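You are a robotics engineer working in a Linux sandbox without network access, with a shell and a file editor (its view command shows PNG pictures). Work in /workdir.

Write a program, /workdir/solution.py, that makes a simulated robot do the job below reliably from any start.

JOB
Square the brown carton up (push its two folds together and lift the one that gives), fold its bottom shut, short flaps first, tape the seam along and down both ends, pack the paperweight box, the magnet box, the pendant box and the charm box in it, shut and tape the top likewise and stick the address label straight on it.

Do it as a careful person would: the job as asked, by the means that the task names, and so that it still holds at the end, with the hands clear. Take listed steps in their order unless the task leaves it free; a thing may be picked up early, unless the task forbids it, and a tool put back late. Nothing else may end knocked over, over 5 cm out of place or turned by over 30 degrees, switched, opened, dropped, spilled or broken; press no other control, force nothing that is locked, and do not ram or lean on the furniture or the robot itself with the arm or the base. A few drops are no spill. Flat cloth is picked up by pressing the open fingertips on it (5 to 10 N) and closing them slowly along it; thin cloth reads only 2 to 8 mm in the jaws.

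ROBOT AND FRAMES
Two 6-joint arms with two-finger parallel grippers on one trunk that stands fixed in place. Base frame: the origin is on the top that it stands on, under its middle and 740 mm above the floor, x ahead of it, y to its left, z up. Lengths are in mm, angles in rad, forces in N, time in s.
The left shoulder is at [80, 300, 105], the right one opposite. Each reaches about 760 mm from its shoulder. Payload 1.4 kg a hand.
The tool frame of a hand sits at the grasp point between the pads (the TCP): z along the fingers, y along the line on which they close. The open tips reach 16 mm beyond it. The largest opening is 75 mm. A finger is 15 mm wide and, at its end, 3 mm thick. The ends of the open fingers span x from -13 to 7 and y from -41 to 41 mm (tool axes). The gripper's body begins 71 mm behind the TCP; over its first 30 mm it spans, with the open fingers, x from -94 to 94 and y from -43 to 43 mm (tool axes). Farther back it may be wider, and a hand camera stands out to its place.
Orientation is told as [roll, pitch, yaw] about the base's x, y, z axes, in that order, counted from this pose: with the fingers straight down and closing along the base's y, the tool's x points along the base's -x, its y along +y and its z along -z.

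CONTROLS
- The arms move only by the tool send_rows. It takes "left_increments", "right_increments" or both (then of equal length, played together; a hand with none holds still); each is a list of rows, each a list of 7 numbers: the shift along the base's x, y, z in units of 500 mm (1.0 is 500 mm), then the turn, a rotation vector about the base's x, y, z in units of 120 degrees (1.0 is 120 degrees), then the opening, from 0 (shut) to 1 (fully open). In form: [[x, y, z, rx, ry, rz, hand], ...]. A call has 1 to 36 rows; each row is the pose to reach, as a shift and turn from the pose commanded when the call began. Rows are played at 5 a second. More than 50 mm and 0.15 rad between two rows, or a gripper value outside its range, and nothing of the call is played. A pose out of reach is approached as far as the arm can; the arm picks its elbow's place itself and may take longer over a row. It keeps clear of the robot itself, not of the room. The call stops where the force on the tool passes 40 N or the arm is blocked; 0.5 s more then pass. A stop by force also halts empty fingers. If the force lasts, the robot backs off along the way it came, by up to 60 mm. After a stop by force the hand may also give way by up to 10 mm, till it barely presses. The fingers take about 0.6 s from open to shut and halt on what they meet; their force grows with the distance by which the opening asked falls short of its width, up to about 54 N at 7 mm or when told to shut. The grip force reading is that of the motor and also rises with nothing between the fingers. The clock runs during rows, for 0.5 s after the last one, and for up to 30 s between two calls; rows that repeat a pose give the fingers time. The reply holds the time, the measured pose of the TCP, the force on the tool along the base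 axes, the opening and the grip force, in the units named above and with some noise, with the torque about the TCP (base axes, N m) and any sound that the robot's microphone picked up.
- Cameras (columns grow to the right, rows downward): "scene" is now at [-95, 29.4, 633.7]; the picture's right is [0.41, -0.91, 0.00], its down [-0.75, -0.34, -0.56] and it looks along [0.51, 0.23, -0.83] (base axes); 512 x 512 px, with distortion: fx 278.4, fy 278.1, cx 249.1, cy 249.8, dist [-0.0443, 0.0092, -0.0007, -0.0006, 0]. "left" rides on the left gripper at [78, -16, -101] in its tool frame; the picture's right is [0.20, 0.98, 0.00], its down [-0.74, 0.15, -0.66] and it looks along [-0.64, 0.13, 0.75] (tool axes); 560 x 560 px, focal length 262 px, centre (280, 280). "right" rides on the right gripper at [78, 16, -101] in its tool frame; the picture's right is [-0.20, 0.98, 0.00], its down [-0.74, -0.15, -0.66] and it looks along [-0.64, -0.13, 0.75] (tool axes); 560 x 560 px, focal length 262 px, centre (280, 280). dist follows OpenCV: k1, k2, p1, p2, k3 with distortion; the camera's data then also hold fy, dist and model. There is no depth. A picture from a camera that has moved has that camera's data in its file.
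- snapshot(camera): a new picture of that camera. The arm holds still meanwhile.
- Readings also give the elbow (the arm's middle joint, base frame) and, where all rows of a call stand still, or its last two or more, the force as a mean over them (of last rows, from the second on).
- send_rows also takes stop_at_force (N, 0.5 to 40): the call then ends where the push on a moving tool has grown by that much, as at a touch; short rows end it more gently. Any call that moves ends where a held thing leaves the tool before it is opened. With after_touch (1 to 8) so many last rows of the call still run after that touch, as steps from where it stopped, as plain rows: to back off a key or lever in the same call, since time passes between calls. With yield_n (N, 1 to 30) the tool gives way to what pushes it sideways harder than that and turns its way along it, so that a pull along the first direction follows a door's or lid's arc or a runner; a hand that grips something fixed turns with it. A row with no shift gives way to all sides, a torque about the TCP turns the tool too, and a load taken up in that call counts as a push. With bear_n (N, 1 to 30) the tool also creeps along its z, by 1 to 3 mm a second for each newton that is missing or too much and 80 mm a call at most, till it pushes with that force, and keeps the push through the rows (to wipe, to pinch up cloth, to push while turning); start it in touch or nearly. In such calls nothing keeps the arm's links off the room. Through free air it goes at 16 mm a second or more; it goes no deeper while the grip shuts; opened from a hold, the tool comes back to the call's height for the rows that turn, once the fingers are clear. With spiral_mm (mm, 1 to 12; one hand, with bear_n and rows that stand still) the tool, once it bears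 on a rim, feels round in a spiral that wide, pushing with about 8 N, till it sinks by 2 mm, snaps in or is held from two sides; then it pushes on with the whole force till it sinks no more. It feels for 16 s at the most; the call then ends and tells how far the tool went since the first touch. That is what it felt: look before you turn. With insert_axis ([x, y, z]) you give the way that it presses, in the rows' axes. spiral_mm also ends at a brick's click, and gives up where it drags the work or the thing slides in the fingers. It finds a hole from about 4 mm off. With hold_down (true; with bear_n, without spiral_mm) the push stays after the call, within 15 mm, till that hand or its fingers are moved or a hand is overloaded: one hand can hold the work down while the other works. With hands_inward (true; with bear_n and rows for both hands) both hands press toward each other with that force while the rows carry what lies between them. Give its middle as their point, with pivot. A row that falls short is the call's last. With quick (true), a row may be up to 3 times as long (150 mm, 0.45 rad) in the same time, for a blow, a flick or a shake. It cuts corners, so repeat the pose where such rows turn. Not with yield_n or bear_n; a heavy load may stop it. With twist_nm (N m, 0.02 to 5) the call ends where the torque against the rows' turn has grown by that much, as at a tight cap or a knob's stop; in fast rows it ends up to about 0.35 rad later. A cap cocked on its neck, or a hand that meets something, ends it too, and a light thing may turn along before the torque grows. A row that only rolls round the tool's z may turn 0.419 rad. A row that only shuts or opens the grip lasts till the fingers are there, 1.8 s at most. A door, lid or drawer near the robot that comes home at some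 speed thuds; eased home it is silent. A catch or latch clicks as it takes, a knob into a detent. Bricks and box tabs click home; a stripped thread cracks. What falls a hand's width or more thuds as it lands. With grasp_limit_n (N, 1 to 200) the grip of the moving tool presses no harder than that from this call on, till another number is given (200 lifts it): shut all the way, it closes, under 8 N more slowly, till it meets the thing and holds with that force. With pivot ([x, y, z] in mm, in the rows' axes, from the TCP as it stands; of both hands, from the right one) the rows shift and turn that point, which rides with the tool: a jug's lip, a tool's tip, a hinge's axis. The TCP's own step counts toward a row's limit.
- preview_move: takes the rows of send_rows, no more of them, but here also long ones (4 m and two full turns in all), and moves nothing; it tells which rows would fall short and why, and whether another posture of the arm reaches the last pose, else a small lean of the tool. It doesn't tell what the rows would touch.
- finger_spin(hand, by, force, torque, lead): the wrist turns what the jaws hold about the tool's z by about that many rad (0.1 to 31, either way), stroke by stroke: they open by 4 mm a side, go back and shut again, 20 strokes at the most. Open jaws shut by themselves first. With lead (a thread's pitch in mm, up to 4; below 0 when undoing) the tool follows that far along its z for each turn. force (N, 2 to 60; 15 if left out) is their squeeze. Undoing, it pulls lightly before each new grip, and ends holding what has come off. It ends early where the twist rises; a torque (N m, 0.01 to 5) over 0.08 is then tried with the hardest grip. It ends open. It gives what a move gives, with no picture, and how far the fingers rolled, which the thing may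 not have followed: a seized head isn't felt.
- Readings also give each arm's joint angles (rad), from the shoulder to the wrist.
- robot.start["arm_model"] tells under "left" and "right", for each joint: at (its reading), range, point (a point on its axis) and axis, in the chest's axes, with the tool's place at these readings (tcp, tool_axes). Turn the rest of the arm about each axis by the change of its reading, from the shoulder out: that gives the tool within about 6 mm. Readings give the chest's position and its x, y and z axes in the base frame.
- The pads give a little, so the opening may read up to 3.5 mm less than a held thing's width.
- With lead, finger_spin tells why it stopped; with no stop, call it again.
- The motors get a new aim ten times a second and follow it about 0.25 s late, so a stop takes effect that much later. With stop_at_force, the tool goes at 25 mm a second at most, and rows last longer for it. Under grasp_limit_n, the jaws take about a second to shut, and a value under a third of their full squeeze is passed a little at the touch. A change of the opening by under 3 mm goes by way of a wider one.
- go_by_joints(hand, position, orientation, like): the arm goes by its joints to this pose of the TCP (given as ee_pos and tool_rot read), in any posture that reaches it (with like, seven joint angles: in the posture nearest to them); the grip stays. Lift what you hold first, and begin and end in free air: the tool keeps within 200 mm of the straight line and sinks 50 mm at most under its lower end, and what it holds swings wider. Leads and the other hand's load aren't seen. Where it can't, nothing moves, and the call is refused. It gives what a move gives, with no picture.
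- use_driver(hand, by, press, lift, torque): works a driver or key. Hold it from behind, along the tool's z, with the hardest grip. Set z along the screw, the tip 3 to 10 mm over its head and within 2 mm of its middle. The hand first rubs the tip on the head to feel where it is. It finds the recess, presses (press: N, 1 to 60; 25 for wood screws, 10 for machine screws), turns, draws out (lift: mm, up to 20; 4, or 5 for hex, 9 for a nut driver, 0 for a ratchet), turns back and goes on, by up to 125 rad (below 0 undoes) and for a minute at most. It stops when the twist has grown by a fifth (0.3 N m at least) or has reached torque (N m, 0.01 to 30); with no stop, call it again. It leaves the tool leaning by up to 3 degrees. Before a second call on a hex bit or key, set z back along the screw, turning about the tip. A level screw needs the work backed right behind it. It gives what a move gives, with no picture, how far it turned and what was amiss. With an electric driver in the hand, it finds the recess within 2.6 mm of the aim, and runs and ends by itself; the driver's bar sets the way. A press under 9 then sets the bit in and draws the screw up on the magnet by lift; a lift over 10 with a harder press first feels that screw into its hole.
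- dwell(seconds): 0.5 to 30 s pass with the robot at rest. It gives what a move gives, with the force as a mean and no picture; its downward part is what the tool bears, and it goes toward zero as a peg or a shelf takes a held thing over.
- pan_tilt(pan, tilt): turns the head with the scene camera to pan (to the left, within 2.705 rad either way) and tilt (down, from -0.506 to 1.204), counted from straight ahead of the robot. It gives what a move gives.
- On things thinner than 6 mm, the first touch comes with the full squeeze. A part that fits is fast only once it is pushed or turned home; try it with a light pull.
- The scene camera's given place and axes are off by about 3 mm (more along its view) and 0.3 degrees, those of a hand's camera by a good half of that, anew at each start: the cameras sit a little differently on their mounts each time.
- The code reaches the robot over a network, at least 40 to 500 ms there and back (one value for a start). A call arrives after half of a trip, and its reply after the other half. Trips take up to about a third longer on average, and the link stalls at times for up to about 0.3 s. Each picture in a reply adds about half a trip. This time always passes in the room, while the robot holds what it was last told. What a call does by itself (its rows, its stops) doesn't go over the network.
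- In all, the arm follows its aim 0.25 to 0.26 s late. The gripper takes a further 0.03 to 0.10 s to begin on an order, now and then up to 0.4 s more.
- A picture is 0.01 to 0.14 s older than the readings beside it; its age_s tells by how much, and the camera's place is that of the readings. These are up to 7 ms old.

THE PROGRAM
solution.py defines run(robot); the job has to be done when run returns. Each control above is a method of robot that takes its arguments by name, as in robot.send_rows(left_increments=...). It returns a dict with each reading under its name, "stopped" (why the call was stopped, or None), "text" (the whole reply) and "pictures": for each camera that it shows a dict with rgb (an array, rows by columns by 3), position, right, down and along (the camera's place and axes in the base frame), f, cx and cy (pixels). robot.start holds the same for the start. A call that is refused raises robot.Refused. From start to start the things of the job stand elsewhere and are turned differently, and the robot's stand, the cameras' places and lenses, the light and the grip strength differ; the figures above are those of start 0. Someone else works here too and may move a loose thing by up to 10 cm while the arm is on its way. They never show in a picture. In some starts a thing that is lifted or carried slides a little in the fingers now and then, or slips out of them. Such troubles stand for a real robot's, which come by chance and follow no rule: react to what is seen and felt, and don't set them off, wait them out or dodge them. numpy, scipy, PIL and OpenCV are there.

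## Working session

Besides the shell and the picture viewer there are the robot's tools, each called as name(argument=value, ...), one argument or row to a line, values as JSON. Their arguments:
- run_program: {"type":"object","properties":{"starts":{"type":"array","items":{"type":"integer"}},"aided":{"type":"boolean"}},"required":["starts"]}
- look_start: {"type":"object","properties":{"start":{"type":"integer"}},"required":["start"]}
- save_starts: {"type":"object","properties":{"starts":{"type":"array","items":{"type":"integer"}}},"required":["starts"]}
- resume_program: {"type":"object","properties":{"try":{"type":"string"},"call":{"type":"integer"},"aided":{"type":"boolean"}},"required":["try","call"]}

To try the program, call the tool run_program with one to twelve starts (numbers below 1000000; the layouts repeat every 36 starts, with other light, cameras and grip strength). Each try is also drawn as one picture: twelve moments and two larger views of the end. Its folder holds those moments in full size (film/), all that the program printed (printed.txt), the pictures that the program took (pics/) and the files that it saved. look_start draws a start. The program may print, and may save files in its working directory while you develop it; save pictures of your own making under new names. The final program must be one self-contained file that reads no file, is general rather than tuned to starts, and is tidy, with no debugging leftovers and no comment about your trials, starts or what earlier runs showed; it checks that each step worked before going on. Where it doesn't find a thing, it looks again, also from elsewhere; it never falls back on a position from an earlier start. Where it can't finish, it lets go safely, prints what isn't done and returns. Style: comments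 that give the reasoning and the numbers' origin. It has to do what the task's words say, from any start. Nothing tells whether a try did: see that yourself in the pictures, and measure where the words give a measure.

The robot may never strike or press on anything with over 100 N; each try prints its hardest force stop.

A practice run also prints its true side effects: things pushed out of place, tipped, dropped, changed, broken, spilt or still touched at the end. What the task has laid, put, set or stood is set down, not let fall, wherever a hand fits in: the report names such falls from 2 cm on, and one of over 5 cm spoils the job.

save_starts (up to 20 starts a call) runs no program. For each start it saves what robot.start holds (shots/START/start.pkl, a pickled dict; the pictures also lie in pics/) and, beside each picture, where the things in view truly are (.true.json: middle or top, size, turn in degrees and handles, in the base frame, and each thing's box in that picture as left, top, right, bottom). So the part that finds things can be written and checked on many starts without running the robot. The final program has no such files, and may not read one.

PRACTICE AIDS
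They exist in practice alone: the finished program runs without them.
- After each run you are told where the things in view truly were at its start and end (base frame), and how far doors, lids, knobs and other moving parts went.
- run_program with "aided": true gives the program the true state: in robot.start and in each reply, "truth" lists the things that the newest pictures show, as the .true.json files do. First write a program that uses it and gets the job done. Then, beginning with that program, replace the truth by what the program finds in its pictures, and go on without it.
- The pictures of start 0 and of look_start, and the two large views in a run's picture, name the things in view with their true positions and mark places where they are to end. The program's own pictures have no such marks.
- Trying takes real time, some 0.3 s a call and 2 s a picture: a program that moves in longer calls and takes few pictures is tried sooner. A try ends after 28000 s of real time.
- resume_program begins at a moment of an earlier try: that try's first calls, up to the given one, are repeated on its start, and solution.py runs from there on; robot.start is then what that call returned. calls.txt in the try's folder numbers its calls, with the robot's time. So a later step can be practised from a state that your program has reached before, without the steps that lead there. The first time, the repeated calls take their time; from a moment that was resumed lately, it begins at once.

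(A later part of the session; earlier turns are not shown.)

```bash
cd /workdir && cat src/d_bench.py src/g_run.py dev/drv.py
```

```text
# ---------------------------------------------------------------- the bench

PARK = {h: Aim((330, SIDE[h] * 420, 230), down(SIDE[h] * .4, .6)) for h in HANDS}       # out of the head's view of the work
FEET = [plain_block(NOMINAL_BASE[h], 0, 92, 200, 20) for h in HANDS] + [plain_block((0, 0), 0, 104, 104, 20)]


class Bench:
    """The robot, and where the things on the table were last seen."""

    def __init__(self, robot):
        self.arms = Arms(robot)
        self.eyes = Eyes(self.arms)
        self.pose, self.home = {}, {}       # home: where a thing that was moved out of its place belongs
        self.form = 'flat'                  # of the carton
        self.table = 600, -1000, 1000       # its front, right and left edge
        self.packed = []
        self.carrying = None                # hand, thing, and the aim at which it was picked up

    def kind(self, name):
        return KINDS[self.form if name == 'carton' else name]

    def note(self, name, pose):
        self.pose[name] = np.array(pose, float)
        self.arms.blocks[name] = Block(self.kind(name).bulk(pose), pose[2])

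    def forget(self, name):
        self.pose.pop(name, None)
        self.arms.blocks.pop(name, None)

    def room(self, block, but):
        """The gap between a block and the nearest foot or other thing."""
        others = FEET + [b for name, b in self.arms.blocks.items() if name != but]
        return min(b.gaps(block.floor()).min() for b in others)

    def look(self, camera, toward):
        if camera == 'scene':
            self.eyes.turn_head(.75 * np.sign(toward[1]) * (abs(toward[1]) > 330))
        return self.eyes.look(camera)

    def match(self, name, pictures, guess, trust=0):
        """Fits a thing to pictures. Things that stand on it, or could be taken for it, are left out."""
        kind = self.kind(name)
        unclear = {'card': ('board', 'gun', *GOODS), 'wood': ('carton', *GOODS), 'red': ('magnet box',),
                   'magnet box': ('gun',)}.get(kind.colour, ())
        others = [part for n in unclear if n in self.pose for part in self.kind(n).bulk(self.pose[n])]
        return fit(pictures, kind.colour, kind.shape, guess, kind.steps, others, kind.cells, trust)

    def hunt(self, name, pictures, least):
        """Whether these pictures show a thing anywhere on the table; its pose is noted."""
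        kind, (front, right, left) = self.kind(name), self.table
        known = self.pose.get(name, np.zeros(3))
        origin = np.r_[0, 0, 0, known[3:]]
        parts = kind.shape(origin)
        layers = [(kind.colour, parts, [])] + [('dark', feeder_shape(origin), parts)] * (name == 'label')
        top = np.vstack(parts)[:, 2].max()
        for guess in search(pictures, top if top < 100 else top / 2, layers, (0, front + 60, right - 30, left + 30)):
            turns = range(4 if top > 100 else 1)        # a tall thing's outline on a level says little about its heading
            pose, overlap = max((self.match(name, pictures, np.r_[guess + k * np.pi / 4 * UP, known[3:]]) for k in turns),
                                key=lambda match: match[1])
            if overlap > least:
                pose[2] = known[2] + wrap(pose[2] - known[2], kind.symmetry)
                self.note(name, pose)
                return True
        return False

    def find(self, name, pictures=()):
        """Searches for a thing: in these pictures, then with the free hands elsewhere and through their cameras."""
        chance = np.random.default_rng(2)
        for attempt in range(4):
            if pictures and self.hunt(name, pictures, self.kind(name).least - .04 * attempt):
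                return
            check(attempt < 3, f'the {name} is not to be seen')
            pictures = []
            for h in HANDS:
                if self.carrying and self.carrying[0] == h:
                    continue
                target = at(self.pose[name]) if name in self.pose and attempt < 2 else vec(250, SIDE[h] * 250 * attempt, 0)
                try:
                    for _, aim in self.eyes.viewpoints(h, target, attempt, chance) if attempt else ():
                        self.arms.travel(**{h: aim})
                        pictures.append(self.eyes.look(h))
                    self.arms.travel(**{h: PARK[h]})
                except Trouble:
                    pass
            pictures += self.eyes.look_round()

    def see(self, name, *cameras):
        """The pose of a thing, from a new look with the head and these hands."""
        pictures = [self.look(c, self.pose[name]) for c in ('scene', *cameras)]
        pose, overlap = self.match(name, pictures, self.pose[name])
        if overlap > self.kind(name).least:
            self.note(name, pose)
        else:
            self.find(name, pictures)
        return self.pose[name]

    def confirm(self, names, *cameras, within=15):
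        """A last look before things are touched, with the hands staying where they are: someone may have moved them."""
        pictures = [self.look(c, self.pose[names[0]]) for c in ('scene', *cameras)]
        for name in names:
            pose, overlap = self.match(name, pictures, self.pose[name], trust=1)
            moved = norm((pose - self.pose[name])[:3] / self.kind(name).steps[:3])
            check(moved < within and overlap > self.kind(name).least - .1, f'the {name} has moved')

    def box(self):
        """The middle of the standing carton's top, its heading, and unit vectors along and across its seam."""
        x, y, a = self.pose['carton'][:3]
        return vec(x, y, BODY if self.form == 'upright' else ON_FLAPS), a, heading(a), heading(a + np.pi / 2)

    def expect_flaps(self, long, short):
        self.note('carton', np.r_[self.pose['carton'][:3], long * DEG, long * DEG, short * DEG, self.pose['carton'][6]])

    def work_y(self):
        """The carton is worked on a little right of the middle, which suits the left hand's taping, but 140 mm
        (its half diagonal and a margin) from the things on either side."""
        spans = [(b.floor()[:, 1].min(), b.floor()[:, 1].max()) for n, b in self.arms.blocks.items() if n != 'carton']
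        right = max([-400] + [high for low, high in spans if low + high < 0])
        left = min([400] + [low for low, high in spans if low + high > 0])
        return float(np.clip(-30, right + 140, left - 140))


def get_bearings(bench):
    """Finds the things, then uses them as landmarks to learn where the cameras and the fingertips truly are."""
    arms, eyes = bench.arms, bench.eyes
    rest = {h: arms.joints(h) for h in HANDS}
    arms.blocks['unknown'] = plain_block((300, 0), 0, 440, 1700, 80)
    pictures = eyes.look_round()
    arms.move(**{h: arms.aim[h].but(50 * UP) for h in HANDS})
    arms.travel(**PARK)
    pictures += eyes.look_round()
    bench.table = table_edges(pictures)
    for name in ('gun', 'label', *GOODS, 'board', 'carton'):
        bench.find(name, pictures)
    if slot_side(pictures, bench.pose['carton']) < 0:
        bench.note('carton', bench.pose['carton'] + vec(0, 0, np.pi))
    for h in HANDS:
        pictures += eyes.tour(h, [at(bench.pose['board'], z=40), at(bench.pose['gun'], 37, 8, 45)])
        arms.travel(**{h: PARK[h]})
    check(eyes.adjust(pictures, rest) < 1.5, 'the pictures do not agree with the readings of the arms')
    del arms.blocks['unknown']
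    for name in ('gun', 'label', *GOODS, 'board', 'carton'):
        pose, overlap = bench.match(name, pictures[:6], bench.pose[name])
        bench.note(name, pose)


# ---------------------------------------------------------------- the job

STEPS = [('finding the things', get_bearings),
         ('making room', make_room),
         ('laying the flat carton in front', lay_flat_carton),
         ('squaring the carton up', square_up),
         ('standing it bottom up', stand_on_top_flaps),
         ('folding the short bottom flaps', fold_short_flaps),
         ('folding the long bottom flaps', shut),
         ('taping the bottom', tape),
         ('turning the carton upright', turn_upright),
         ('packing the goods', pack),
         ('folding the short top flaps', fold_short_flaps),
         ('folding the long top flaps', shut),
         ('taping the top', tape),
         ('sticking the label on', stick_label),
         ('putting the board and the gun back', tidy_up)]
"""driver for the full program in the simulator: logs moves and looks against the truth, writes checkpoints"""
from hx import *
import dv
def where(): return '.'.join([f'{x.name}:{x.lineno}' for x in traceback.extract_stack() if '/src/' in x.filename and 'a_core' not in x.filename and 'g_run' not in x.filename][-1:])
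def true_carton(T):
    ths=[T[k]['now'] if k!='back wall' else 180-T[k]['now'] for k in('left wall','right wall','back wall') if k in T]
    if not ths: return 'no truth'
    th=ths[0]*DEG; s=71.5*vec(-np.cos(th),np.sin(th),0); M=[];P=[]
    PARTS={'brown carton':('centre',-s),'back wall':('centre',s),'left wall':('centre',101.5*X),'right wall':('centre',-101.5*X)}
    for e,z in(('top',UP),('bottom',-UP)):
        PARTS.update({f'front {e} flap':('pivot',-s+50*z),f'back {e} flap':('pivot',s+50*z),f'left {e} flap':('pivot',101.5*X+47*z),f'right {e} flap':('pivot',-101.5*X+47*z)})
    for k,(key,m) in PARTS.items():
        if k in T: M.append(m); P.append(T[k][key])
    if len(M)<3: return 'no truth'
    M=np.array(M,float);P=np.array(P,float)
    R=Rotation.align_vectors(P-P.mean(0),M-M.mean(0))[0].as_matrix(); C=P.mean(0)-R@M.mean(0)
    return f'{C.round()} a={angle_of(R[:,0])/DEG:.0f} ez={np.round(R[:,2]*100)} th={th/DEG:.0f} '+' '.join(''.join(x[0] for x in k.split()[:2])+f"={t['now']:.0f}" for k,t in sorted(T.items()) if 'flap' in k and abs(t['now'])>2)
TRUE={'gun':'red tape gun','label':'address label','board':'goods board'}
def truth_of(b,name):
    T=b.arms.robot.fresh
    if name=='carton': return true_carton(T)
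    t=T.get(TRUE.get(name,name)); return t and f"{t['centre']} {t['yaw']} tilt {t['tilt']}"
def failure():
    e=sys.exc_info()[1]; return ' '.join(f'{x.name}:{x.lineno}' for x in traceback.extract_tb(e.__traceback__) if '/src/' in x.filename)+f' {type(e).__name__}: {e}'+('' if isinstance(e,Trouble) else traceback.format_exc()[-600:])
def fmt(p): return f'{p[:2].round()} {(p[2:]/DEG).round()}'
def instrument():
    record(); move=Arms.move; see=Bench.see; match=Bench.match
    def m(s,left=None,right=None,**k):
        n0=len(s.sounds); move(s,left,right,**k); out=[]
        for h,w in zip(HANDS,(left,right)):
            if w is not None:
                a=s.aim[h]; p=s.point(h,a.at); out.append(f'{h[0].upper()} {p.round()} off{(p-a.p).round()} {norm(turn_of(s.axes(h)@a.R.T))/DEG:.0f}d F{s.force(h).round()} g{s.gap(h):.0f}'.replace('.','').replace('  ',' ').replace('[ ','['))
        if not any(x.name=='tour' for x in traceback.extract_stack()): print(f'{s.robot.n} {s.reply["time"]:.0f}s',where(),*out)
    def mt(s,name,pictures,guess,trust=0):
        r=match(s,name,pictures,guess,trust); s.last_overlap=r[1]
        if trust: print(f'{s.arms.robot.n} CONFIRM',name,fmt(r[0]),f'ov {r[1]:.2f} was',fmt(guess))
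        return r
    def se(s,name,*c):
        r=see(s,name,*c); print(f'{s.arms.robot.n} SEE',where(),name,fmt(r),f'ov {s.last_overlap:.2f} | true',truth_of(s,name)); return r
    Arms.move=m; Bench.see=se; Bench.match=mt
def save(b,i):
    b.arms.call('dwell',seconds=.5); r=b.arms.robot; b.arms.robot=None; rep=b.arms.reply; b.arms.reply={k:v for k,v in rep.items() if k not in('pictures','truth')}
    pickle.dump((b,i,r.n,r.T,dict(BASE)),open(f'ck_{rep["time"]:.1f}.pkl','wb')); b.arms.robot=r
    print('CHECKPOINT before step',i,STEPS[i][0] if i<len(STEPS) else 'end','call',r.n,'t',rep['time'],'cpu',round(time.process_time()))
def load(robot):
    t=robot.start['time']; C=[]
    for f in sorted(glob.glob('/workdir/runs/*/ck_*.pkl'),reverse=True):
        try: tt=float(os.path.basename(f)[3:-4])
        except ValueError: continue
        if abs(tt-t)<1.5:
            c=pickle.load(open(f,'rb')); C.append((abs(tt-t)+sum(norm(vec(*c[0].arms.reply[h+'_ee_pos'])-robot.start[h+'_ee_pos']) for h in HANDS),f,c))
    d,f,(b,i,n,T,base)=min(C,key=lambda c:round(c[0],1)); print('resumed',f,d); BASE.update(base)
    fresh=Bench.__new__(Bench); b.arms.robot=Spy(robot,n,T)
    return b,i
def drive(robot,upto=99,retry=False,extra=None):
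    sys.stdout=open('log.txt','w',buffering=1); instrument()
    b,first=load(robot) if robot.start['time']>1 else (Bench(Spy(robot)),0)
    try:
        if extra: return extra(b)
        if retry:
            def wrapped(i,f):
                def g(b):
                    if i>first and i not in seen: save(b,i)
                    seen.add(i); print('==== STEP',i,STEPS[i][0])
                    try: f(b)
                    except Exception: print('FAILED',failure()); raise
                return g
            seen=set(); work(b,[(n,wrapped(i,f)) for i,(n,f) in list(enumerate(STEPS))[first:upto]])
        else:
            for i in range(first,min(upto,len(STEPS))):
                print('==== STEP',i,STEPS[i][0]); STEPS[i][1](b)
                if i==0:
                    for k,p in b.pose.items(): b.arms.robot.fresh=b.arms.robot.T; print('  ',k,fmt(p),'|',truth_of(b,k))
                save(b,i+1)
    except Exception:
        print('FAILED',failure())
    for c in ('scene','left','right'):
        b.eyes.look(c)
        if c=='scene': print('END',true_carton(b.arms.robot.fresh))
```

```bash
cd /workdir && cat src/e_carton.py
```

```text
# ---------------------------------------------------------------- sliding flat things

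def drag(bench, names, fingertips, way, z, force):
    """Slides a flat thing of height z through a list of poses. fingertips(pose) gives the aims that press on it."""
    arms = bench.arms

    def stage(pose, height=z, push=0):
        return {h: a.but(height * UP, push=-push * UP) for h, a in fingertips(pose).items()}

    arms.travel(**stage(way[0], z + 75))
    arms.settle(LEVEL, **stage(way[0], z + 55))
    bench.confirm(names, *fingertips(way[0]))
    arms.follow(stage(way[0]), stage(way[0], push=force / 2), speed=80)
    check(all(arms.point(h)[2] < z + 12 for h in fingertips(way[0])), 'a finger has landed on something else')
    arms.follow(*(stage(pose, push=force) for pose in way), speed=90)
    goal = stage(way[-1], push=force)
    for _ in range(2):          # the drag bends the arms back by 10 to 20 mm
        arms.move(**{h: arms.aim[h].but((a.p - arms.point(h)) * LEVEL) for h, a in goal.items()}, speed=80)
    arms.move(**{h: a.but(p=arms.point(h), push=0 * X) for h, a in goal.items()})
    arms.move(**stage(way[-1], z + 75))


def slide_board(bench, goal):
    """With goods on it, the board is pressed by the shut fingers in the gap between them, and may turn as it likes.
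    Empty, it is pressed by the open fingers, which also turn it."""
    arms = bench.arms
    for attempt in range(4):
        goods = [name for name in GOODS if name in bench.pose]
        for name in goods:
            bench.see(name)
        start = bench.see('board').copy()
        end = np.r_[goal[:2], start[2] if goods else goal[2]]
        if norm(start[:2] - end[:2]) < 18 and abs(start[2] - end[2]) < 10 * DEG:
            return
        check(attempt < 3, 'the board does not slide')

        def fingertips(pose, x, y, k):
            return {'right': Aim(at(pose, x, y), down(pose[2] + k * np.pi / 2), 0 if goods else 75)}

        def cost(spot):
            aim = fingertips(start, *spot)['right']
            finger = np.array([(*aim.but(30 * UP).p - back * aim.R[:, 0], 0) for back in (0, 20)])     # it flares backward
            gap = min([30] + [arms.blocks[name].gaps(finger).min() for name in goods])
            return 10 * (30 - gap) ** 2 + norm(spot[:2]) ** 2 / 2 + arms.crowding(
                *({'right': fingertips(p, *spot)['right'].but(8 * UP)} for p in (start, end)), touching=('board', *GOODS))

        spot = min(((x, y, k) for x in range(-12, 13, 6) for y in range(-12, 13, 6) for k in range(4)), key=cost)
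        drag(bench, ['board', *goods], lambda pose: fingertips(pose, *spot), [start, end], 8, 14)       # at 4 N only the fingers slide
        bench.note('board', end)
        for name in goods:
            bench.note(name, bench.pose[name] + (end - start) * LEVEL)


def fold_tips(pose, lean=42):
    """Fingertips on the table 14 mm outside the flat carton's folds, leaning in. The left jaws, one above the
    other, are 7 mm open to catch the fold that gives."""
    a = pose[2]
    return {'left': Aim(at(pose, FLAT / 2 + 14, 0, 3), down(a + 285 * DEG, 45 * DEG, a + 195 * DEG), 7),
            'right': Aim(at(pose, -FLAT / 2 - 14, 0, 2), down(a - 115 * DEG, lean * DEG, a - 25 * DEG), 0)}


def lay_flat_carton(bench):
    """Slides the flat carton in front of the robot, with the fold that gives on the left."""
    arms = bench.arms

    def tightness(pose, *size):
        return 10 * max(20 - bench.room(plain_block(pose, pose[2], *size, 11), 'carton'), 0) ** 2

    goal = min((vec(x, y, np.pi / 2) for x in (285, 305) for y in range(-260, 141, 20)),
               key=lambda p: tightness(p, FLAT, OPEN) + arms.crowding(fold_tips(p), touching=('carton',)) + abs(p[1] + 40) + p[0])
    for attempt in range(9):
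        start = bench.see('carton').copy()
        to_turn = wrap(goal[2] - start[2])
        if norm(start[:2] - goal[:2]) < 20 and abs(to_turn) < 6 * DEG:
            return
        check(attempt < 8, 'the flat carton does not slide into place')
        end = np.r_[goal[:2], start[2] + np.clip(to_turn, -45 * DEG, 45 * DEG)]
        if abs(to_turn) > 25 * DEG:         # it is turned where its corners have room to swing
            end[:2] = min(((x, y) for x in (285, 305, 325) for y in range(-260, 141, 20)), key=lambda p: norm(p - goal[:2]) + sum(
                tightness(vec(*p, a), FLAT, OPEN) for a in np.linspace(start[2], start[2] + to_turn, 7)))
        far = norm(end[:2] - start[:2]) > 120       # then it first comes away from its neighbours
        way = [start, np.r_[(start[:2] + end[:2]) / 2, start[2] + (end[2] - start[2]) * (0 if far else .5)], end]

        def fingertip(hand, pose, x, y, yaw):
            p = at(pose, x, y)
            return Aim(p, down(bearing(hand, p) + yaw, .25, bearing(hand, p)), 0)

        def stages(**spots):
            return [{h: fingertip(h, pose, *spot).but(11 * UP) for h, spot in spots.items()} for pose in way]

        spots = [(x, y, yaw) for x in (-130, -65, 0, 65, 130) for y in (-90, 0, 90) for yaw in (-1.2, 0, 1.2)]
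        own = {h: {spot: arms.crowding(*stages(**{h: spot}), touching=('carton',), alone=True) for spot in spots} for h in HANDS}
        pairs = sorted(((l, r) for l in spots for r in spots if norm(vec(*l[:2]) - r[:2]) > 180),
                       key=lambda p: own['left'][p[0]] + own['right'][p[1]] + norm(np.add(*p)[:2]) + 20 * abs(np.array(p)[:, 2]).sum())
        pair = min(pairs[:60], key=lambda p: arms.crowding(*stages(left=p[0], right=p[1]), touching=('carton',)) // 30)
        drag(bench, ['carton'], lambda pose: {h: fingertip(h, pose, *spot) for h, spot in zip(HANDS, pair)}, way, 10, 8)
        bench.note('carton', end)


# ---------------------------------------------------------------- squaring the carton up

def open_carton(bench):
    """Pushes the folds together and lifts the left one, till the short walls stand upright."""
    arms, pose = bench.arms, bench.pose['carton']
    tips, u = fold_tips(pose, 12), heading(pose[2])
    arms.travel(**{h: a.but(60 * UP) for h, a in tips.items()})
    extra = arms.settle(LEVEL, **{h: a.but(20 * UP) for h, a in tips.items()})
    bench.confirm(['carton'], within=10)
    arms.move(**{h: a.but(extra[h], push=-2 * UP) for h, a in tips.items()}, speed=80)
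    left, right = (tips[h].but(p=arms.point(h)) for h in HANDS)
    check(max(left.p[2], right.p[2]) < 9, 'a finger has landed on the carton')

    # The right finger slides the carton till its other fold is between the left jaws. It stands steeply for that,
    # or it would dig into the table, and only then leans out of the rising wall's way.
    arms.move(left=left.but(push=-2 * UP), right=[right.but(push=-1.5 * UP), right.but(36 * u, push=u - 1.5 * UP)], speed=50)
    tips = fold_tips(pose)
    arms.move(right=tips['right'].but(p=arms.point('right'), push=2 * u - 5 * UP), rest=1)
    left, right = (tips[h].but(p=arms.point(h)) for h in HANDS)
    shut = norm(left.p - right.p)
    check(abs(shut - FLAT - 8) < 14, 'the folds are not between the fingers')
    drift = max(bench.work_y() - 40 - (right.p + LONG / 2 * u)[1], 0) * Y        # into the left hand's easy reach

    def stage(angle, force, lift):
        shift = drift * np.clip((angle - 30) / 60, 0, 1)
        fold = left.p + 140 * ((np.cos(angle * DEG) - 1) * u + np.sin(angle * DEG) * UP) + lift * UP
        push = force * unit(fold - right.p)
        return {'left': left.but(p=fold + shift, push=-push), 'right': right.but(shift, push=push - np.interp(angle, (0, 50), (7, 1)) * UP)}

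    def closed_by():
        return shut - norm(arms.point('left') - arms.point('right'))

    arms.follow(stage(0, 10, 0))
    for force in (12, 16, 20, 24):      # the creases give at about 15 N
        arms.follow(stage(0, force, 25), speed=100)
        if closed_by() > 8:
            break
    arms.follow(stage(30, 14, 4), speed=100)
    check(closed_by() > 12, 'the fold does not give')
    arms.follow(stage(50, 10, 4), stage(70, 8, 4), stage(90, 6, 4), speed=90)
    check(abs(norm(arms.point('left') - arms.point('right')) - np.hypot(LONG, SHORT)) < 27, 'the fold has slipped away')
    bench.form = 'tube'
    bench.note('carton', np.r_[(right.p + drift + (LONG / 2 + 12) * u)[:2], pose[2], np.pi / 2])


def corner_aim(pose, angle, push=0 * X, deep=7):
    """The left jaws astride the open carton's upper left corner, with its short walls at an angle in degrees."""
    toward = pose[2] + 195 * DEG
    R = down(toward + np.pi / 2, np.interp(angle, (100, 137), (40, 25)) * DEG, toward)
    return Aim(at(pose, LONG / 2 - 3 + 142 * np.cos(angle * DEG), 0, 2 + 142 * np.sin(angle * DEG)) + deep * R[:, 2], R, 30, push)


def set_creases(bench):
    """Card springs back, so the walls are bent on to 137 degrees, from where they come to rest about square."""
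    arms, pose = bench.arms, bench.pose['carton']
    u = heading(pose[2])
    arms.move(left=corner_aim(pose, 100, -5 * UP - 2 * u, 10), speed=60)
    right = arms.aim['right'].but(push=0 * X)
    arms.move(right=[right.but(-15 * u + 10 * UP), right.but(-45 * u + 60 * UP), right.but(-130 * u + 110 * UP)])
    arms.move(left=[corner_aim(pose, angle, -4 * UP - 1.5 * u) for angle in (112, 124, 137)], speed=60, rest=1)
    arms.move(left=[corner_aim(pose, 115, deep=0), corner_aim(pose, 95, deep=-20), corner_aim(pose, 95, deep=-80)], speed=70)
    bench.note('carton', pose - vec(*25 * u[:2], 0, 0))


def square_up(bench):
    open_carton(bench)
    set_creases(bench)
    check(abs(bench.see('carton')[3] - np.pi / 2) < 22 * DEG, 'the carton has not stayed open')


# ---------------------------------------------------------------- turning the carton over

def plan_tumble(arms, start, ends, half, angles, bias):
    """The most convenient of the ends, and for each hand a list of aims with the directions in which they press.
    One hand turns the carton with two open fingertips; the other's shut tip is a pivot. A place is the point
    between the hands, the heading across their line, and how far the carton has been turned about it."""

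    def aim_at(hand, place, roll, slant):
        point, (a, turned) = vec(*place[:3]), place[3:]
        e, n, s = heading(a), heading(a + np.pi / 2), SIDE[hand]
        inward = -s * unit(2 * half * n + bias * turn(turned * DEG * n) @ UP)
        if roll is None:
            return Aim(point - half * inward, down(a, slant[0] * DEG, a - s * slant[1] * DEG), 0), inward
        R = turn((roll + turned) * DEG * n) @ frame(-s * n * np.cos(slant * DEG) + e * np.sin(slant * DEG), e)
        return Aim(point - (half + 7.5 * abs(np.sin(slant * DEG))) * inward, R, 50), inward     # on the tips' edges

    @functools.lru_cache(None)
    def cost(hand, spot, roll, slant, out):
        aim, inward = aim_at(hand, (*spot, 0), roll, slant)
        return arms.crowding({hand: aim.but(-out * inward)}, touching=('carton',), alone=True)

    def plan(hand, roll, places):
        """A turning hand may slant anew at each place, about its two tips; the pivot keeps one lean."""
        slants = list(itertools.product((55, 45), (75, 55))) if roll is None else (9, -4, 22, -17, 35, -30)
        costs = np.array([[3 * i + cost(hand, place[:4], roll and roll + place[4], slant, 25 * (place in (places[0], places[-1])))
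                           for i, slant in enumerate(slants)] for place in places])
        best = [costs.sum(0).argmin()] * len(places) if roll is None else costs.argmin(1)
        return costs[range(len(places)), best].sum(), [(hand, place, roll, slants[i]) for place, i in zip(places, best)]

    options = []
    for end, (active, passive), angle, away in itertools.product(ends, (HANDS, HANDS[::-1]), angles, (14, 20)):
        # High enough for the corners, 160 mm out, to clear the table; the turning hand points away from its foot.
        middle = 335, end[1], 175, SIDE[active] * away * DEG
        places = [(*start, 0), (*start + 25 * np.eye(4)[2], 0), *((*middle, angle * k / 6) for k in range(7)),
                  (*end + 25 * np.eye(4)[2], angle), (*end, angle)]
        pivot_cost, pivot = plan(passive, None, places)
        for roll in range(15, 226, 15):     # the camera stays in the upper half, or it would meet the table
            if 10 < roll + angle < 230:
                turning_cost, turning = plan(active, roll, places)
                options.append((pivot_cost + turning_cost + 3 * away, end, {active: turning, passive: pivot}))
    print('tumble', [(round(o[0]), *[(h, w[0][2], round(w[-1][1][4]), round(w[3][1][3] / DEG), int(o[1][1])) for h, w in o[2].items()][0]) for o in sorted(options, key=lambda o: o[0])[:4]])  #DEV
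    _, end, ways = min(options, key=lambda option: option[0])
    return end, {h: [aim_at(*step) for step in way] for h, way in ways.items()}


def tumble(bench, start, ends, half, angles, bias=0.):
    """Clamps the carton by its left and right wall, half mm from its middle, turns it by one of the angles (degrees)
    about the line between the hands, and sets it down at one of the ends, which it returns. With the left hand
    higher by bias, the squeeze keeps the creases open."""
    arms = bench.arms
    end, ways = plan_tumble(arms, start, ends, half, angles, bias)
    last = len(ways['left']) - 1

    def stage(k, force=0., out=0., rise=0.):
        return {h: way[k][0].but(rise * UP - out * way[k][1], push=force * way[k][1] + .5 * UP * (0 < k < last))
                for h, way in ways.items()}

    def spread():
        return norm(arms.point('left') - arms.point('right')) - norm(stage(0)['left'].p - stage(0)['right'].p)

    arms.travel(**stage(0, out=28))
    arms.settle(**stage(0, out=14))
    bench.confirm(['carton'])
    arms.follow(stage(0, 2), speed=60)
    out = np.clip(spread() / 2, -6, 6)
    arms.follow(stage(0, 7, out))
    squeezed = spread()
    check(abs(squeezed) < 16, 'the carton is not between the hands')
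    arms.follow(*(stage(k, 7, out) for k in range(1, last)), speed=110)
    held = abs(spread() - squeezed) < 14
    arms.follow(stage(last, 7, out, -3), speed=50, rest=1)
    arms.follow(stage(last, 0, out), stage(last, 0, 32, 12), speed=80)
    check(held, 'the carton has slipped from the hands')
    return end


def stand_on_top_flaps(bench):
    """Turns the open carton so that its bottom flaps, which lie away from the robot, point up. It is held 30 mm
    above its middle, for the hands to clear the table."""
    x, y, a, slope = bench.pose['carton']
    z = 104
    over = z - (SHORT + CARD) / 2
    ends = [vec(305 - over, bench.work_y() + dy, OPEN / 2, 0) for dy in (0, -20)]
    end = tumble(bench, vec(*at((x, y, a), z / np.tan(slope), 0, z), a - np.pi / 2), ends, (LONG + CARD) / 2, [-90], 16)
    bench.form = 'upturned'
    bench.note('carton', (end[0] + over, end[1], np.pi / 2, 0, 0, 0, 0))
    bench.arms.travel(**PARK)
    bench.see('carton')


def turn_upright(bench):
    """Turns the carton from its top flaps onto its taped bottom. It is held just above the flaps' hinges."""
    bench.see('carton')
    top, a, _, _ = bench.box()
    z = 98
    ends = [vec(310, bench.work_y() + dy, ON_FLAPS - z, 0) for dy in (0, 35)]
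    end = tumble(bench, vec(*top[:2], z, a), ends, (SHORT + CARD) / 2, [180, -180])
    bench.form = 'upright'
    bench.note('carton', (*end[:2], 0, 0, 0, 0, 0))
    bench.arms.travel(**PARK)
    bench.see('carton')


def swing(bench, goal):
    """Pinches a standing long flap and slides the carton to a pose. The hand keeps its lean, or it would tilt it."""
    arms = bench.arms
    for attempt in range(3):
        start = bench.pose['carton'][:3].copy()
        if norm(start[:2] - goal[:2]) < 18 and abs(start[2] - goal[2]) < 5 * DEG:
            return
        check(attempt < 2 or norm((start - goal) * vec(1, 1, 200)) < 45, 'the carton does not turn into place')
        height = bench.box()[0][2] + 42

        def way(side, flip, lean, gap=0):
            return [Aim(at(pose, 0, side * SHORT / 2, height), down(pose[2] + flip, lean), gap)
                    for pose in np.linspace(start, goal, 5)]

        options = [(h, side, flip, lean * DEG) for h in HANDS for side in (1, -1) for flip in (0, np.pi) for lean in (0, 15, 30, 45)]
        hand, *grip = min(options, key=lambda o: 50 * o[3] + arms.crowding(
            *({o[0]: aim} for aim in way(*o[1:])[::2] + [a.back(65) for a in way(*o[1:], 60)[::4]]), touching=('carton',), alone=True))
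        other = HANDS[hand == 'left']
        arms.travel(**{other: PARK[other], hand: way(*grip, 60)[0].back(65)})
        arms.move(**{hand: way(*grip, 60)[0]}, speed=100)
        arms.grip(hand, 0)
        pinched = arms.gap(hand) > .8
        if pinched:
            arms.move(**{hand: way(*grip)[1:]})
            arms.settle(LEVEL, **{hand: way(*grip)[-1]})
            bench.note('carton', np.r_[goal, bench.pose['carton'][3:]])
        arms.grip(hand, 40)
        arms.move(**{hand: arms.aim[hand].back(65)})
        bench.see('carton')


# ---------------------------------------------------------------- folding the flaps

def flap_aim(hinge, out, angle, radius, R, force, off):
    """A shut fingertip over the outer face of a flap that is folded by an angle in degrees; out is its outward side."""
    face = np.cos(angle * DEG) * out + np.sin(angle * DEG) * UP
    return Aim(hinge + radius * (np.cos(angle * DEG) * UP - np.sin(angle * DEG) * out) + off * face, R, 0, -force * face)


def short_flaps(bench, pose, angles, force=0., off=0.):
    """Both hands on the short flaps, each at its angle. They push with the very tips, since the fingers' backs are
    slippery, and with the straight flanks outward, so that the grippers pass edgewise between the long flaps."""
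    return {h: flap_aim(at(pose, SIDE[h] * LONG / 2, 0, bench.box()[0][2] - 5), SIDE[h] * heading(pose[2]), angle, 54,
                        down(pose[2] + np.pi * (h == 'left'), np.interp(angle, (0, 90, 130, 172), (58, 45, 33, 3)) * DEG), force, off + 6)
            for h, angle in zip(HANDS, np.broadcast_to(angles, 2))}


def fold_short_flaps(bench):
    """A crease springs back by about 40 %, and the long flaps jam on short ones that stand over 10 degrees open.
    So the short flaps are pushed far down into the carton, the last bit one at a time for the wrists to pass.
    Goods under the left flap stop it at about 120 degrees."""
    arms, pose = bench.arms, bench.pose['carton']
    arms.travel(**short_flaps(bench, pose, 0, off=24))
    bench.confirm(['carton'])
    arms.follow(*(short_flaps(bench, pose, angle, force) for angle, force in
                  ((0, 0), (20, 2), (45, 2.5), (70, 2.5), (90, 3), (105, 3))), speed=70)
    depth = {}
    for h in HANDS:
        angles = (120, 135) if bench.packed and h == 'left' else (125, 145, 160, 175)
        arms.move(**{h: [short_flaps(bench, pose, angle, 3)[h] for angle in angles]}, speed=70, rest=1)
        depth[h] = bench.box()[0][2] - 5 - arms.point(h)[2] + 25 * (len(angles) == 2)
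        arms.move(**{h: [short_flaps(bench, pose, angle)[h] for angle in angles[-2::-1]] + [short_flaps(bench, pose, 105, 3)[h]]}, speed=90)
    arms.follow(short_flaps(bench, pose, 70), short_flaps(bench, pose, 30, off=30), speed=90)
    arms.move(**{h: arms.aim[h].but(50 * UP + SIDE[h] * 50 * Y) for h in HANDS})
    bench.expect_flaps(0, 85)
    check(min(depth.values()) > 25, 'a short flap has not gone down')
    check(bench.see('carton')[5] > 55 * DEG, 'the short flaps stand open')


def fold_long_flaps(bench):
    """The creases need 7 N to come flat, and then rest about half open."""
    arms = bench.arms
    top, a, e, n = bench.box()

    def aim(hand, angle, force=0., off=0.):
        out = SIDE[hand] * n
        along = -UP - out * np.tan(np.interp(angle, (0, 90), (56, 43)) * DEG) + .18 * (hand == 'right') * e
        return flap_aim(top - 2 * UP + SHORT / 2 * out, out, angle, 52, frame(along, -e), force, off + 4)

    def fold(*hands):
        """Halfway first, which bends the arm by no more than 14 N if the flap jams on a short one."""
        arms.move(**{h: [aim(h, *step) for step in ((0, 0), (20, 2), (58, 3.5))] for h in hands}, speed=70)
        if max(norm(arms.point(h) - arms.aim[h].p) for h in hands) > 24:
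            arms.move(**{h: aim(h, 0, off=30) for h in hands})
            raise Trouble('a long flap jams on a short one')
        arms.move(**{h: [aim(h, 72, 4.5), aim(h, 92, 7)] for h in hands}, speed=70, rest=1)

    if bench.packed:
        # The far short flap could not be overbent, so the left jaws go astride the left long flap: the inner finger
        # holds the short flap down while the right long flap closes over it, and the outer one backs the carton.
        astride = Aim(top + 62 * e + 48 * n - 9 * UP, down(a), 50, -2 * UP)
        above = astride.but(100 * UP + 22 * n, push=0 * X)
        arms.travel(left=above, right=aim('right', 0, off=25))
        arms.move(left=[above.but(-50 * UP - 6 * n), astride.but(10 * n), astride], speed=70)
        try:
            fold('right')
        finally:
            arms.move(left=[above.but(-70 * UP - 7 * n), above])
        arms.travel(left=aim('left', 0, off=25))
        fold('left')
    else:
        arms.travel(**{h: aim(h, 0, off=28) for h in HANDS})
        fold(*HANDS)
    heights = [arms.point(h)[2] - top[2] for h in HANDS]
    arms.move(**{h: [aim(h, 85), aim(h, 60), aim(h, 30, off=30), aim(h, 30, off=30).back(60)] for h in HANDS}, speed=90)
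    bench.expect_flaps(47, 87)
    check(min(bench.see('carton')[3:5]) > 25 * DEG and max(heights) < 14, 'a long flap has not gone down')


def shut(bench):
    """Folds the upper end shut, short flaps first, and leaves the seam heading 15 degrees left of straight ahead,
    where the left arm reaches both its ends with the tape gun."""
    swing(bench, vec(295, bench.work_y(), 15 * DEG))
    fold_long_flaps(bench)
```

```bash
cd /workdir && cat src/f_tools.py
```

```text
# ---------------------------------------------------------------- picking up and putting down

def pick_up(bench, hand, name, grip, widths):
    """Grips a thing from above at the aim grip(pose) and lifts it. It is looked at from close by at the last
    moment, since it may have been moved."""
    arms = bench.arms
    for _ in range(4):
        before = bench.pose[name].copy()
        aim = grip(before)
        arms.travel(**{hand: aim.but(100 * UP + 35 * aim.R[:, 0])})      # the camera looks to the tool's -x
        if norm((bench.see(name, hand) - before) * vec(1, 1, 100)) < 25:
            break
    aim = grip(bench.pose[name])
    arms.travel(**{hand: aim.but(75 * UP)})
    extra = arms.settle(LEVEL, **{hand: aim.but(50 * UP)})[hand]
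    arms.move(**{hand: aim.but(extra)}, speed=70)
    miss = aim.p - arms.point(hand)
    check(abs(miss[2]) < 12, f'a finger has landed on the {name}')
    arms.move(**{hand: aim.but(extra + miss)}, rest=1)
    arms.grip(hand, 0)
    check(widths[0] < arms.gap(hand) < widths[1], f'the {name} is not in the jaws')
    bench.carrying = hand, name, aim.but(gap=0)


def gun_grip(pose):
    """The handle is gripped at its front end, next to the gun's centre of weight, with the tool's x to the roller."""
    return Aim(at(pose, *GUN_GRIP[:2], 12), down(pose[2] + np.pi), 60)


def gun_in_tool(points, slip=np.zeros(4)):
    """Points of the gun in the tool frame; slip is its shift in the jaws and its turn about their closing line."""
    return (points - GUN_GRIP) * vec(1, -1, -1) @ turn(slip[3] * Y).T + slip[:3]


GUN_BALLS = np.array([(77 + 26 * np.cos(t), -26 + 26 * np.sin(t), 0, 33) for t in np.arange(8) * np.pi / 4]
                     + [(x, y, z, 16) for x, y in ((181, 32), (168, 5)) for z in (-12, 12)]
                     + [(145, 10, 0, 30), (-30, 0, 0, 16), (-65, 0, 0, 16), (-100, 0, 0, 16)])


def take_gun(bench):
    arms = bench.arms
    pick_up(bench, 'left', 'gun', gun_grip, (13, 27))
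    bench.gun_place = bench.pose['gun'].copy()
    bench.home.setdefault('gun', bench.gun_place)
    bench.forget('gun')
    arms.load['left'], arms.held['left'] = (4.5, vec(45, 0, 0)), GUN_BALLS
    arms.move(left=bench.carrying[2].but(110 * UP))


def gun_slip(bench):
    """How the gun sits in the jaws, from its red parts as the left hand's camera and the head's see them."""
    arms = bench.arms
    p, R = chain('left', arms.joints('left'))[:2]
    arms.held['left'] = GUN_BALLS[:0]
    pictures = [bench.look(camera, p) for camera in ('left', 'scene')]
    arms.held['left'] = GUN_BALLS
    slip, overlap = fit(pictures, 'red', lambda slip: [p + gun_in_tool(part, slip) @ R.T for part in GUN_RED],
                        np.zeros(4), (1, .3, 1, .012), cells=(4, 2))
    check(overlap > .5, 'the gun is not in the hand')
    return slip


def put_gun(bench, pose):
    arms, aim = bench.arms, gun_grip(pose).but(gap=0)
    slip = gun_slip(bench)
    aim = aim.but(R=aim.R @ turn(-slip[3] * Y), at=TIP + slip[:3])
    arms.travel(left=aim.but(100 * UP))
    extra = arms.settle(LEVEL, left=aim.but(20 * UP))['left']
    arms.move(left=aim.but(extra - 2 * UP), speed=50)
    arms.load['left'], arms.held['left'], bench.carrying = None, GUN_BALLS[:0], None
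    arms.move(left=aim.but(extra), rest=1)
    arms.grip('left', 60)
    bench.note('gun', pose)
    arms.move(left=aim.but(100 * UP, gap=60))
    bench.see('gun', 'left')


def make_room(bench):
    """The carton needs the middle of the table. The board is slid toward the right edge, and a gun that lies there
    is laid aside to the left; both go back at the end."""
    arms, (front, right, left) = bench.arms, bench.table
    if arms.blocks['board'].floor()[:, 1].max() > -300:
        bench.home.setdefault('board', bench.see('board').copy())
        slide_board(bench, vec(min(320, front - 70), max(right + 70, -450)))     # its middle stays 70 mm from the edges
    if arms.blocks['gun'].floor()[:, 1].min() < 200:
        def cost(pose):
            body = gun_shape(pose, [GUN_ROLL, slab((125, -35), 0, 58, 56, 2, 56)])       # the handle may overhang
            edge = (vec(front, left) - np.vstack(body)[:, :2].max(0)).min()
            room = bench.room(Block(gun_bulk(pose), pose[2]), 'gun')
            return 10 * max(18 - min(edge, room), 0) ** 2 + max(480 - pose[1], 0)

        places = sorted((vec(x, y, a * DEG) for x in range(200, 341, 20) for y in range(260, 521, 10) for a in (170, 180, 190, 200)), key=cost)
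        place = min(places[:20], key=lambda pose: cost(pose) + arms.crowding({'left': gun_grip(pose)}, touching=('gun',)))
        take_gun(bench)
        put_gun(bench, place)


# ---------------------------------------------------------------- taping

def hold_shut(bench):
    """The right fingers land on the two half-open long flaps, and close in on the seam as they press them flat.
    They stand over the far half of the seam, turned to keep the arm off the gun's way."""
    arms = bench.arms
    top, a, e, n = bench.box()

    def aim(height, gap, yaw, force):
        return Aim(top + 60 * e + height * UP, down(a + yaw * DEG, 36 * DEG), gap, -force * UP, vec(7, 0, 16))

    arms.travel(right=aim(70, 75, 30, 0))
    extra = arms.settle(LEVEL, right=aim(58, 75, 30, 0))['right']
    arms.move(right=[aim(*step).but(extra) for step in ((35, 75, 30, 3), (15, 60, 40, 8), (0, 52, 50, 16))], speed=60, rest=1)
    check(abs(arms.point('right', arms.aim['right'].at)[2] - top[2]) < 11, 'the flaps are not held down')
    bench.expect_flaps(90, 90)
    check(min(bench.see('carton')[3:5]) > 70 * DEG, 'a long flap stands open')
    return arms.aim['right']


def let_go_of_top(bench):
    aim, n = bench.arms.aim['right'].but(push=0 * X), bench.box()[3]
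    bench.arms.move(right=[aim.but(30 * UP), aim.but(70 * UP - 130 * n)])


def roll_tape(bench):
    """Rolls the tape up the near wall, along the seam and down the far wall, and cuts it there. The roller's place
    is told along the seam and above the top; the gun's pitch is the angle of its handle over the seam's far end."""
    arms = bench.arms
    hold = hold_shut(bench)
    top, a, e, n = bench.box()
    roller, wall = gun_in_tool(GUN_ROLLER), (LONG + CARD) / 2 + ROLLER_RADIUS

    def gun(x, z, pitch, push=0 * X):
        return Aim(top + x * e + z * UP, frame(-n, -np.cos(pitch * DEG) * e - np.sin(pitch * DEG) * UP), 0, push, roller)

    def where():
        d = arms.point('left', roller) - top
        return d @ e, d[2]

    # The tape's loose end takes hold from 5 N on, and the roll is heard as it unwinds.
    arms.travel(left=gun(-wall - 35, 40, 95))
    roller = gun_in_tool(GUN_ROLLER, gun_slip(bench))
    arms.settle(left=gun(-wall - 24, -58, 100))
    for force in (6.5, 8.5):
        arms.heard()
        arms.move(left=gun(-wall, -58, 100, force * e), right=hold.but(push=hold.push - .4 * force * e), speed=50, rest=2)
        near = where()[0]
        check(abs(near + wall) < 20, 'the roller has missed the near wall')
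        arms.move(left=gun(near, -10, 100, force * e), speed=40)
        if 'rip' in arms.heard():
            break
        arms.move(left=[gun(near - 24, -10, 100), gun(near - 24, -58, 100)], right=hold, speed=80)
    else:
        raise Trouble('the tape does not take hold')

    # The roller climbs on against the wall till it comes over the edge; pushed down before, it would shove the carton.
    for z in range(0, 49, 8):
        arms.move(left=gun(near, z, 100, 4.5 * e + 2 * UP))
        if where()[0] > near + 22:
            break
    x, z = where()
    check(x > near + 15, 'the roller has not come over the edge')
    arms.move(left=gun(x + 3, min(z, 15), 100, e - 7 * UP), right=hold, speed=50)
    level = where()[1]
    check(level > -2, 'the roller is not on the top')
    arms.move(left=gun(near + 60, level, 92, e - 8 * UP), speed=40)

    # The tape now holds the flaps, and the right hand moves behind the roller.
    let_go_of_top(bench)
    arms.move(left=[gun(-30, level, 70, e - 8 * UP), gun(48, level, 55, e - 8 * UP)], speed=60)
    hold = Aim(top - 55 * e - 25 * n, down(a + 75 * DEG, 30 * DEG), 30, -12 * UP)
    arms.move(right=[hold.but(50 * UP - 100 * n, push=0 * X), hold.but(30 * UP, push=0 * X)], by_joints=True)
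    arms.move(right=hold, speed=60)
    arms.move(left=gun(98, level, 50, -8 * UP), speed=50)
    check('rip' in arms.heard(), 'no tape has come off along the seam')

    # Round the far edge in the air, then pressed to the wall from just under the edge on.
    arms.move(left=[gun(98, level + 10, 50), gun(wall + 14, level + 8, 45), gun(wall + 14, -12, 35), gun(wall + 14, -32, 33)], speed=60)
    z = where()[1]
    check(z < -12, 'the roller has not come round the far edge')
    arms.move(left=gun(wall - 2, z, 30, -7 * e), right=hold.but(push=-15 * UP + 3 * e), speed=50, rest=2)
    far = where()[0]
    arms.move(left=[gun(far, -82, 28, -7 * e), gun(far, -67, 44, -7 * e)], speed=40)

    # From a pitch of 51 degrees on the blade is on the tape. The roller comes up a little, or the roll would bear
    # on the carton's edge instead.
    for z, pitch, force in ((-62, 52, 7), (-58, 56, 8), (-53, 60, 9), (-48, 65, 10), (-56, 50, 10)):
        arms.heard()
        arms.move(left=gun(far, z, pitch, -force * e), speed=40, rest=1)
        if 'snap' in arms.sounds:
            break
    arms.move(left=gun(far, z, 45), right=hold)
    arms.heard()
    arms.move(left=[gun(far + 25, z, 45), gun(far + 25, 50, 60)])
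    let_go_of_top(bench)
    check('rip' not in arms.heard(), 'the tape is not cut')


def tape(bench):
    take_gun(bench)
    roll_tape(bench)
    put_gun(bench, bench.gun_place)
    check(min(bench.see('carton')[3:5]) > 70 * DEG, 'the tape does not hold the flaps')


# ---------------------------------------------------------------- packing

GOOD_GRIP = 14      # mm of a good between the fingers: the hand's camera rests on a flap with the tips 42 mm up


def slot_aim(pose, side, x, y, z, gap=0):
    """The right hand in the carton, its jaws along the seam and its camera out over the long flap on one side."""
    return Aim(at(pose, x, side * y, z), down(pose[2] - side * np.pi / 2), gap)


def packing_pose(bench):
    """The heading at which the right wrist can turn to both sides of the carton, and both hands fold its short flaps."""
    return min((vec(x, bench.work_y(), a * DEG) for x in (280, 295) for a in range(50, 76, 5)), key=lambda pose: bench.arms.crowding(
        *({'right': slot_aim(pose, side, x, 40, z)} for side in (1, -1) for x, z in ((50, 40), (-30, 85), (0, 150))),
        short_flaps(bench, pose, 0), short_flaps(bench, pose, (130, 172)), touching=('carton',), alone=True))


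def pack_one(bench, name):
    """Two goods go along each long wall, as far toward the far end as the gripper's body allows. That leaves
    the near end free for overbending its short flap."""
    arms = bench.arms
    side, (x0, x1) = 1 - 2 * (len(bench.packed) // 2), ((30, 50), (-30, -12))[len(bench.packed) % 2]

    def grips(pose):
        return [Aim(at(pose, z=48 - GOOD_GRIP) - 8 * heading(a), down(a), 75) for a in pose[2] + np.arange(4) * np.pi / 2]

    def grip(pose):
        return min(grips(pose), key=lambda aim: 10 * abs(reach('right', aim)[0][5]) + arms.crowding(
            {'right': aim}, {'right': aim.but(100 * UP + 35 * aim.R[:, 0])}, touching=(name, 'board')))

    pose = bench.see('carton')
    pick_up(bench, 'right', name, grip, (46, 60))
    bench.good_place = bench.pose[name]
    bench.forget(name)
    arms.held['right'] = np.array([(x - 8, y, 36 - GOOD_GRIP, 22) for x in (-13, 13) for y in (-13, 13)], float)
    arms.move(right=bench.carrying[2].but(90 * UP))
    arms.travel(right=slot_aim(pose, side, x0 / 2, 30, 225))
    arms.move(right=[slot_aim(pose, side, x0 / 2, 34, 160), slot_aim(pose, side, x0, 40, 110)], speed=100)
    arms.move(right=[slot_aim(pose, side, x0, 46, 85), slot_aim(pose, side, x1, 45, 54), slot_aim(pose, side, x1, 45, 38)], speed=60, rest=1)
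    check(arms.point('right')[2] < 62, f'the {name} does not go down into the carton')
    arms.grip('right', 62)
    arms.held['right'], bench.carrying = GUN_BALLS[:0], None
    bench.packed.append(name)
    arms.move(right=[slot_aim(pose, side, x1, 44, 90, 62), slot_aim(pose, side, x1 / 2, 38, 150, 50),
                     slot_aim(pose, side, 0, 30, 205, 50)], speed=100)


def pack(bench):
    if not bench.packed:
        swing(bench, packing_pose(bench))
    bench.arms.travel(left=PARK['left'])
    for name in GOODS:
        if name not in bench.packed:
            pack_one(bench, name)
    bench.arms.travel(right=PARK['right'])
    bench.see('carton')


# ---------------------------------------------------------------- the label

def label_grip(pose, side, z, pitch, gap, x=47, y=18):
    """The jaws, one above the other, reach 20 mm over a side of the label's free end, with their straight flank
    toward the rest of it. The fingers point down by pitch degrees."""
    along = np.cos(pitch * DEG) * heading(pose[2] + side * np.pi / 2) - np.sin(pitch * DEG) * UP
    return Aim(at(pose, x, -side * y, z), frame(along, -heading(pose[2])), gap)


def stick_label(bench):
    arms = bench.arms
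    bench.see('carton')
    top, a, e, n = bench.box()

    def on_carton(side, z, gap=0, x=45):
        return label_grip((*top[:2], a + np.pi * (side > 0)), side, top[2] + z, 3, gap, x, 15)

    def cost(side, pitch):
        grip = label_grip(bench.pose['label'], side, FEEDER_TOP + 2, pitch, 30)
        aims = grip, grip.but(-15 * grip.R[:, 0]), grip.but(-15 * grip.R[:, 0] + 50 * UP).back(45), grip.but(140 * UP), on_carton(side, 22)
        return pitch + arms.crowding(*({'left': aim} for aim in aims), touching=('label', 'carton'), alone=True)

    side, pitch = min(((s, p) for s in (1, -1) for p in (22, 30, 38, 14)), key=lambda option: cost(*option))
    grip = label_grip(bench.pose['label'], side, FEEDER_TOP + 2, pitch, 30, 62)
    arms.travel(right=PARK['right'], left=grip.back(45).but(50 * UP))
    pose = bench.see('label', 'left').copy()
    grip = label_grip(pose, side, FEEDER_TOP + 2, pitch, 30)
    extra = arms.settle(left=grip.but(15 * heading(pose[2])).back(40))['left']
    arms.move(left=grip.but(15 * heading(pose[2]) + extra * UP), speed=60)
    arms.settle(left=grip.but(extra * UP), speed=50)
    arms.grip('left', 0)
    arms.move(left=[arms.aim['left'].but(z * UP) for z in (25, 90, 140)], speed=50)
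    arms.held['left'] = np.array([(30, 0, 36, 40), (60, 0, 36, 50)], float)
    arms.travel(left=on_carton(side, 100))
    arms.settle(left=on_carton(side, 50))
    arms.move(left=arms.aim['left'].but(-29 * UP), speed=40)
    arms.held['left'] = GUN_BALLS[:0]

    def press(x):
        return Aim(top + side * x * e, down(a + np.pi / 2, 25 * DEG), 30, -7 * UP, vec(7, 0, 16))

    def lifted(x, z=18):
        return press(x).but(z * UP, push=0 * X)

    arms.travel(right=lifted(35, 50))
    arms.move(right=press(35), speed=50, rest=3)
    arms.grip('left', 14)
    arms.move(left=[on_carton(side, 22, 14, 85), on_carton(side, 100, 14, 85).back(20)], speed=40)
    for x0, x1 in ((35, 10), (10, -15), (-15, -40)):
        arms.move(right=[lifted(x0), lifted(x1), press(x1)], speed=70, rest=2)
    arms.move(right=[lifted(-40), lifted(-40, 70)])
    arms.travel(**PARK)


# ---------------------------------------------------------------- tidying up

def shove_carton(bench):
    """Pushes the finished carton along the table, till the places of the board and the gun are free again."""
    arms = bench.arms
    homes = [Block(KINDS[name].bulk(pose), pose[2]) for name, pose in bench.home.items()
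             if norm(pose[:2] - bench.pose[name][:2]) > 30]
    for attempt in range(3):
        pose = bench.see('carton').copy()

        def room(y):
            block = plain_block((pose[0], y), pose[2], LONG + CARD, SHORT + CARD, BODY)
            return min([bench.room(block, 'carton') + 15] + [home.gaps(block.floor()).min() for home in homes])

        if room(pose[1]) > 15:
            return
        shift = min(np.arange(-350., 351, 10), key=lambda d: abs(d) + 20 * max(35 - room(pose[1] + d), 0))
        hand, s = HANDS[int(shift > 0)], np.sign(shift)
        push = Aim(at(pose, 0, -s * (SHORT + CARD) / 2, 55), down(pose[2] + s * np.pi / 2, 35 * DEG), 75)
        away = -s * heading(pose[2] + np.pi / 2)
        arms.travel(**{HANDS[hand == 'left']: PARK[HANDS[hand == 'left']], hand: push.but(25 * away + 70 * UP)})
        arms.move(**{hand: [push.but(20 * away), push]}, speed=80)
        arms.settle(LEVEL, **{hand: push.but(shift * Y)})
        arms.move(**{hand: [push.but(shift * Y + 20 * away), push.but(shift * Y + 40 * away + 90 * UP)]})
        bench.note('carton', pose + shift * np.eye(7)[1])


def tidy_up(bench):
    shove_carton(bench)
    if 'board' in bench.home:
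        slide_board(bench, bench.home['board'])
    for _ in range(3):
        if norm((bench.see('gun') - bench.home['gun']) * vec(1, 1, 100)) > 25:
            take_gun(bench)
            put_gun(bench, bench.home['gun'])
    bench.arms.travel(**PARK)
```

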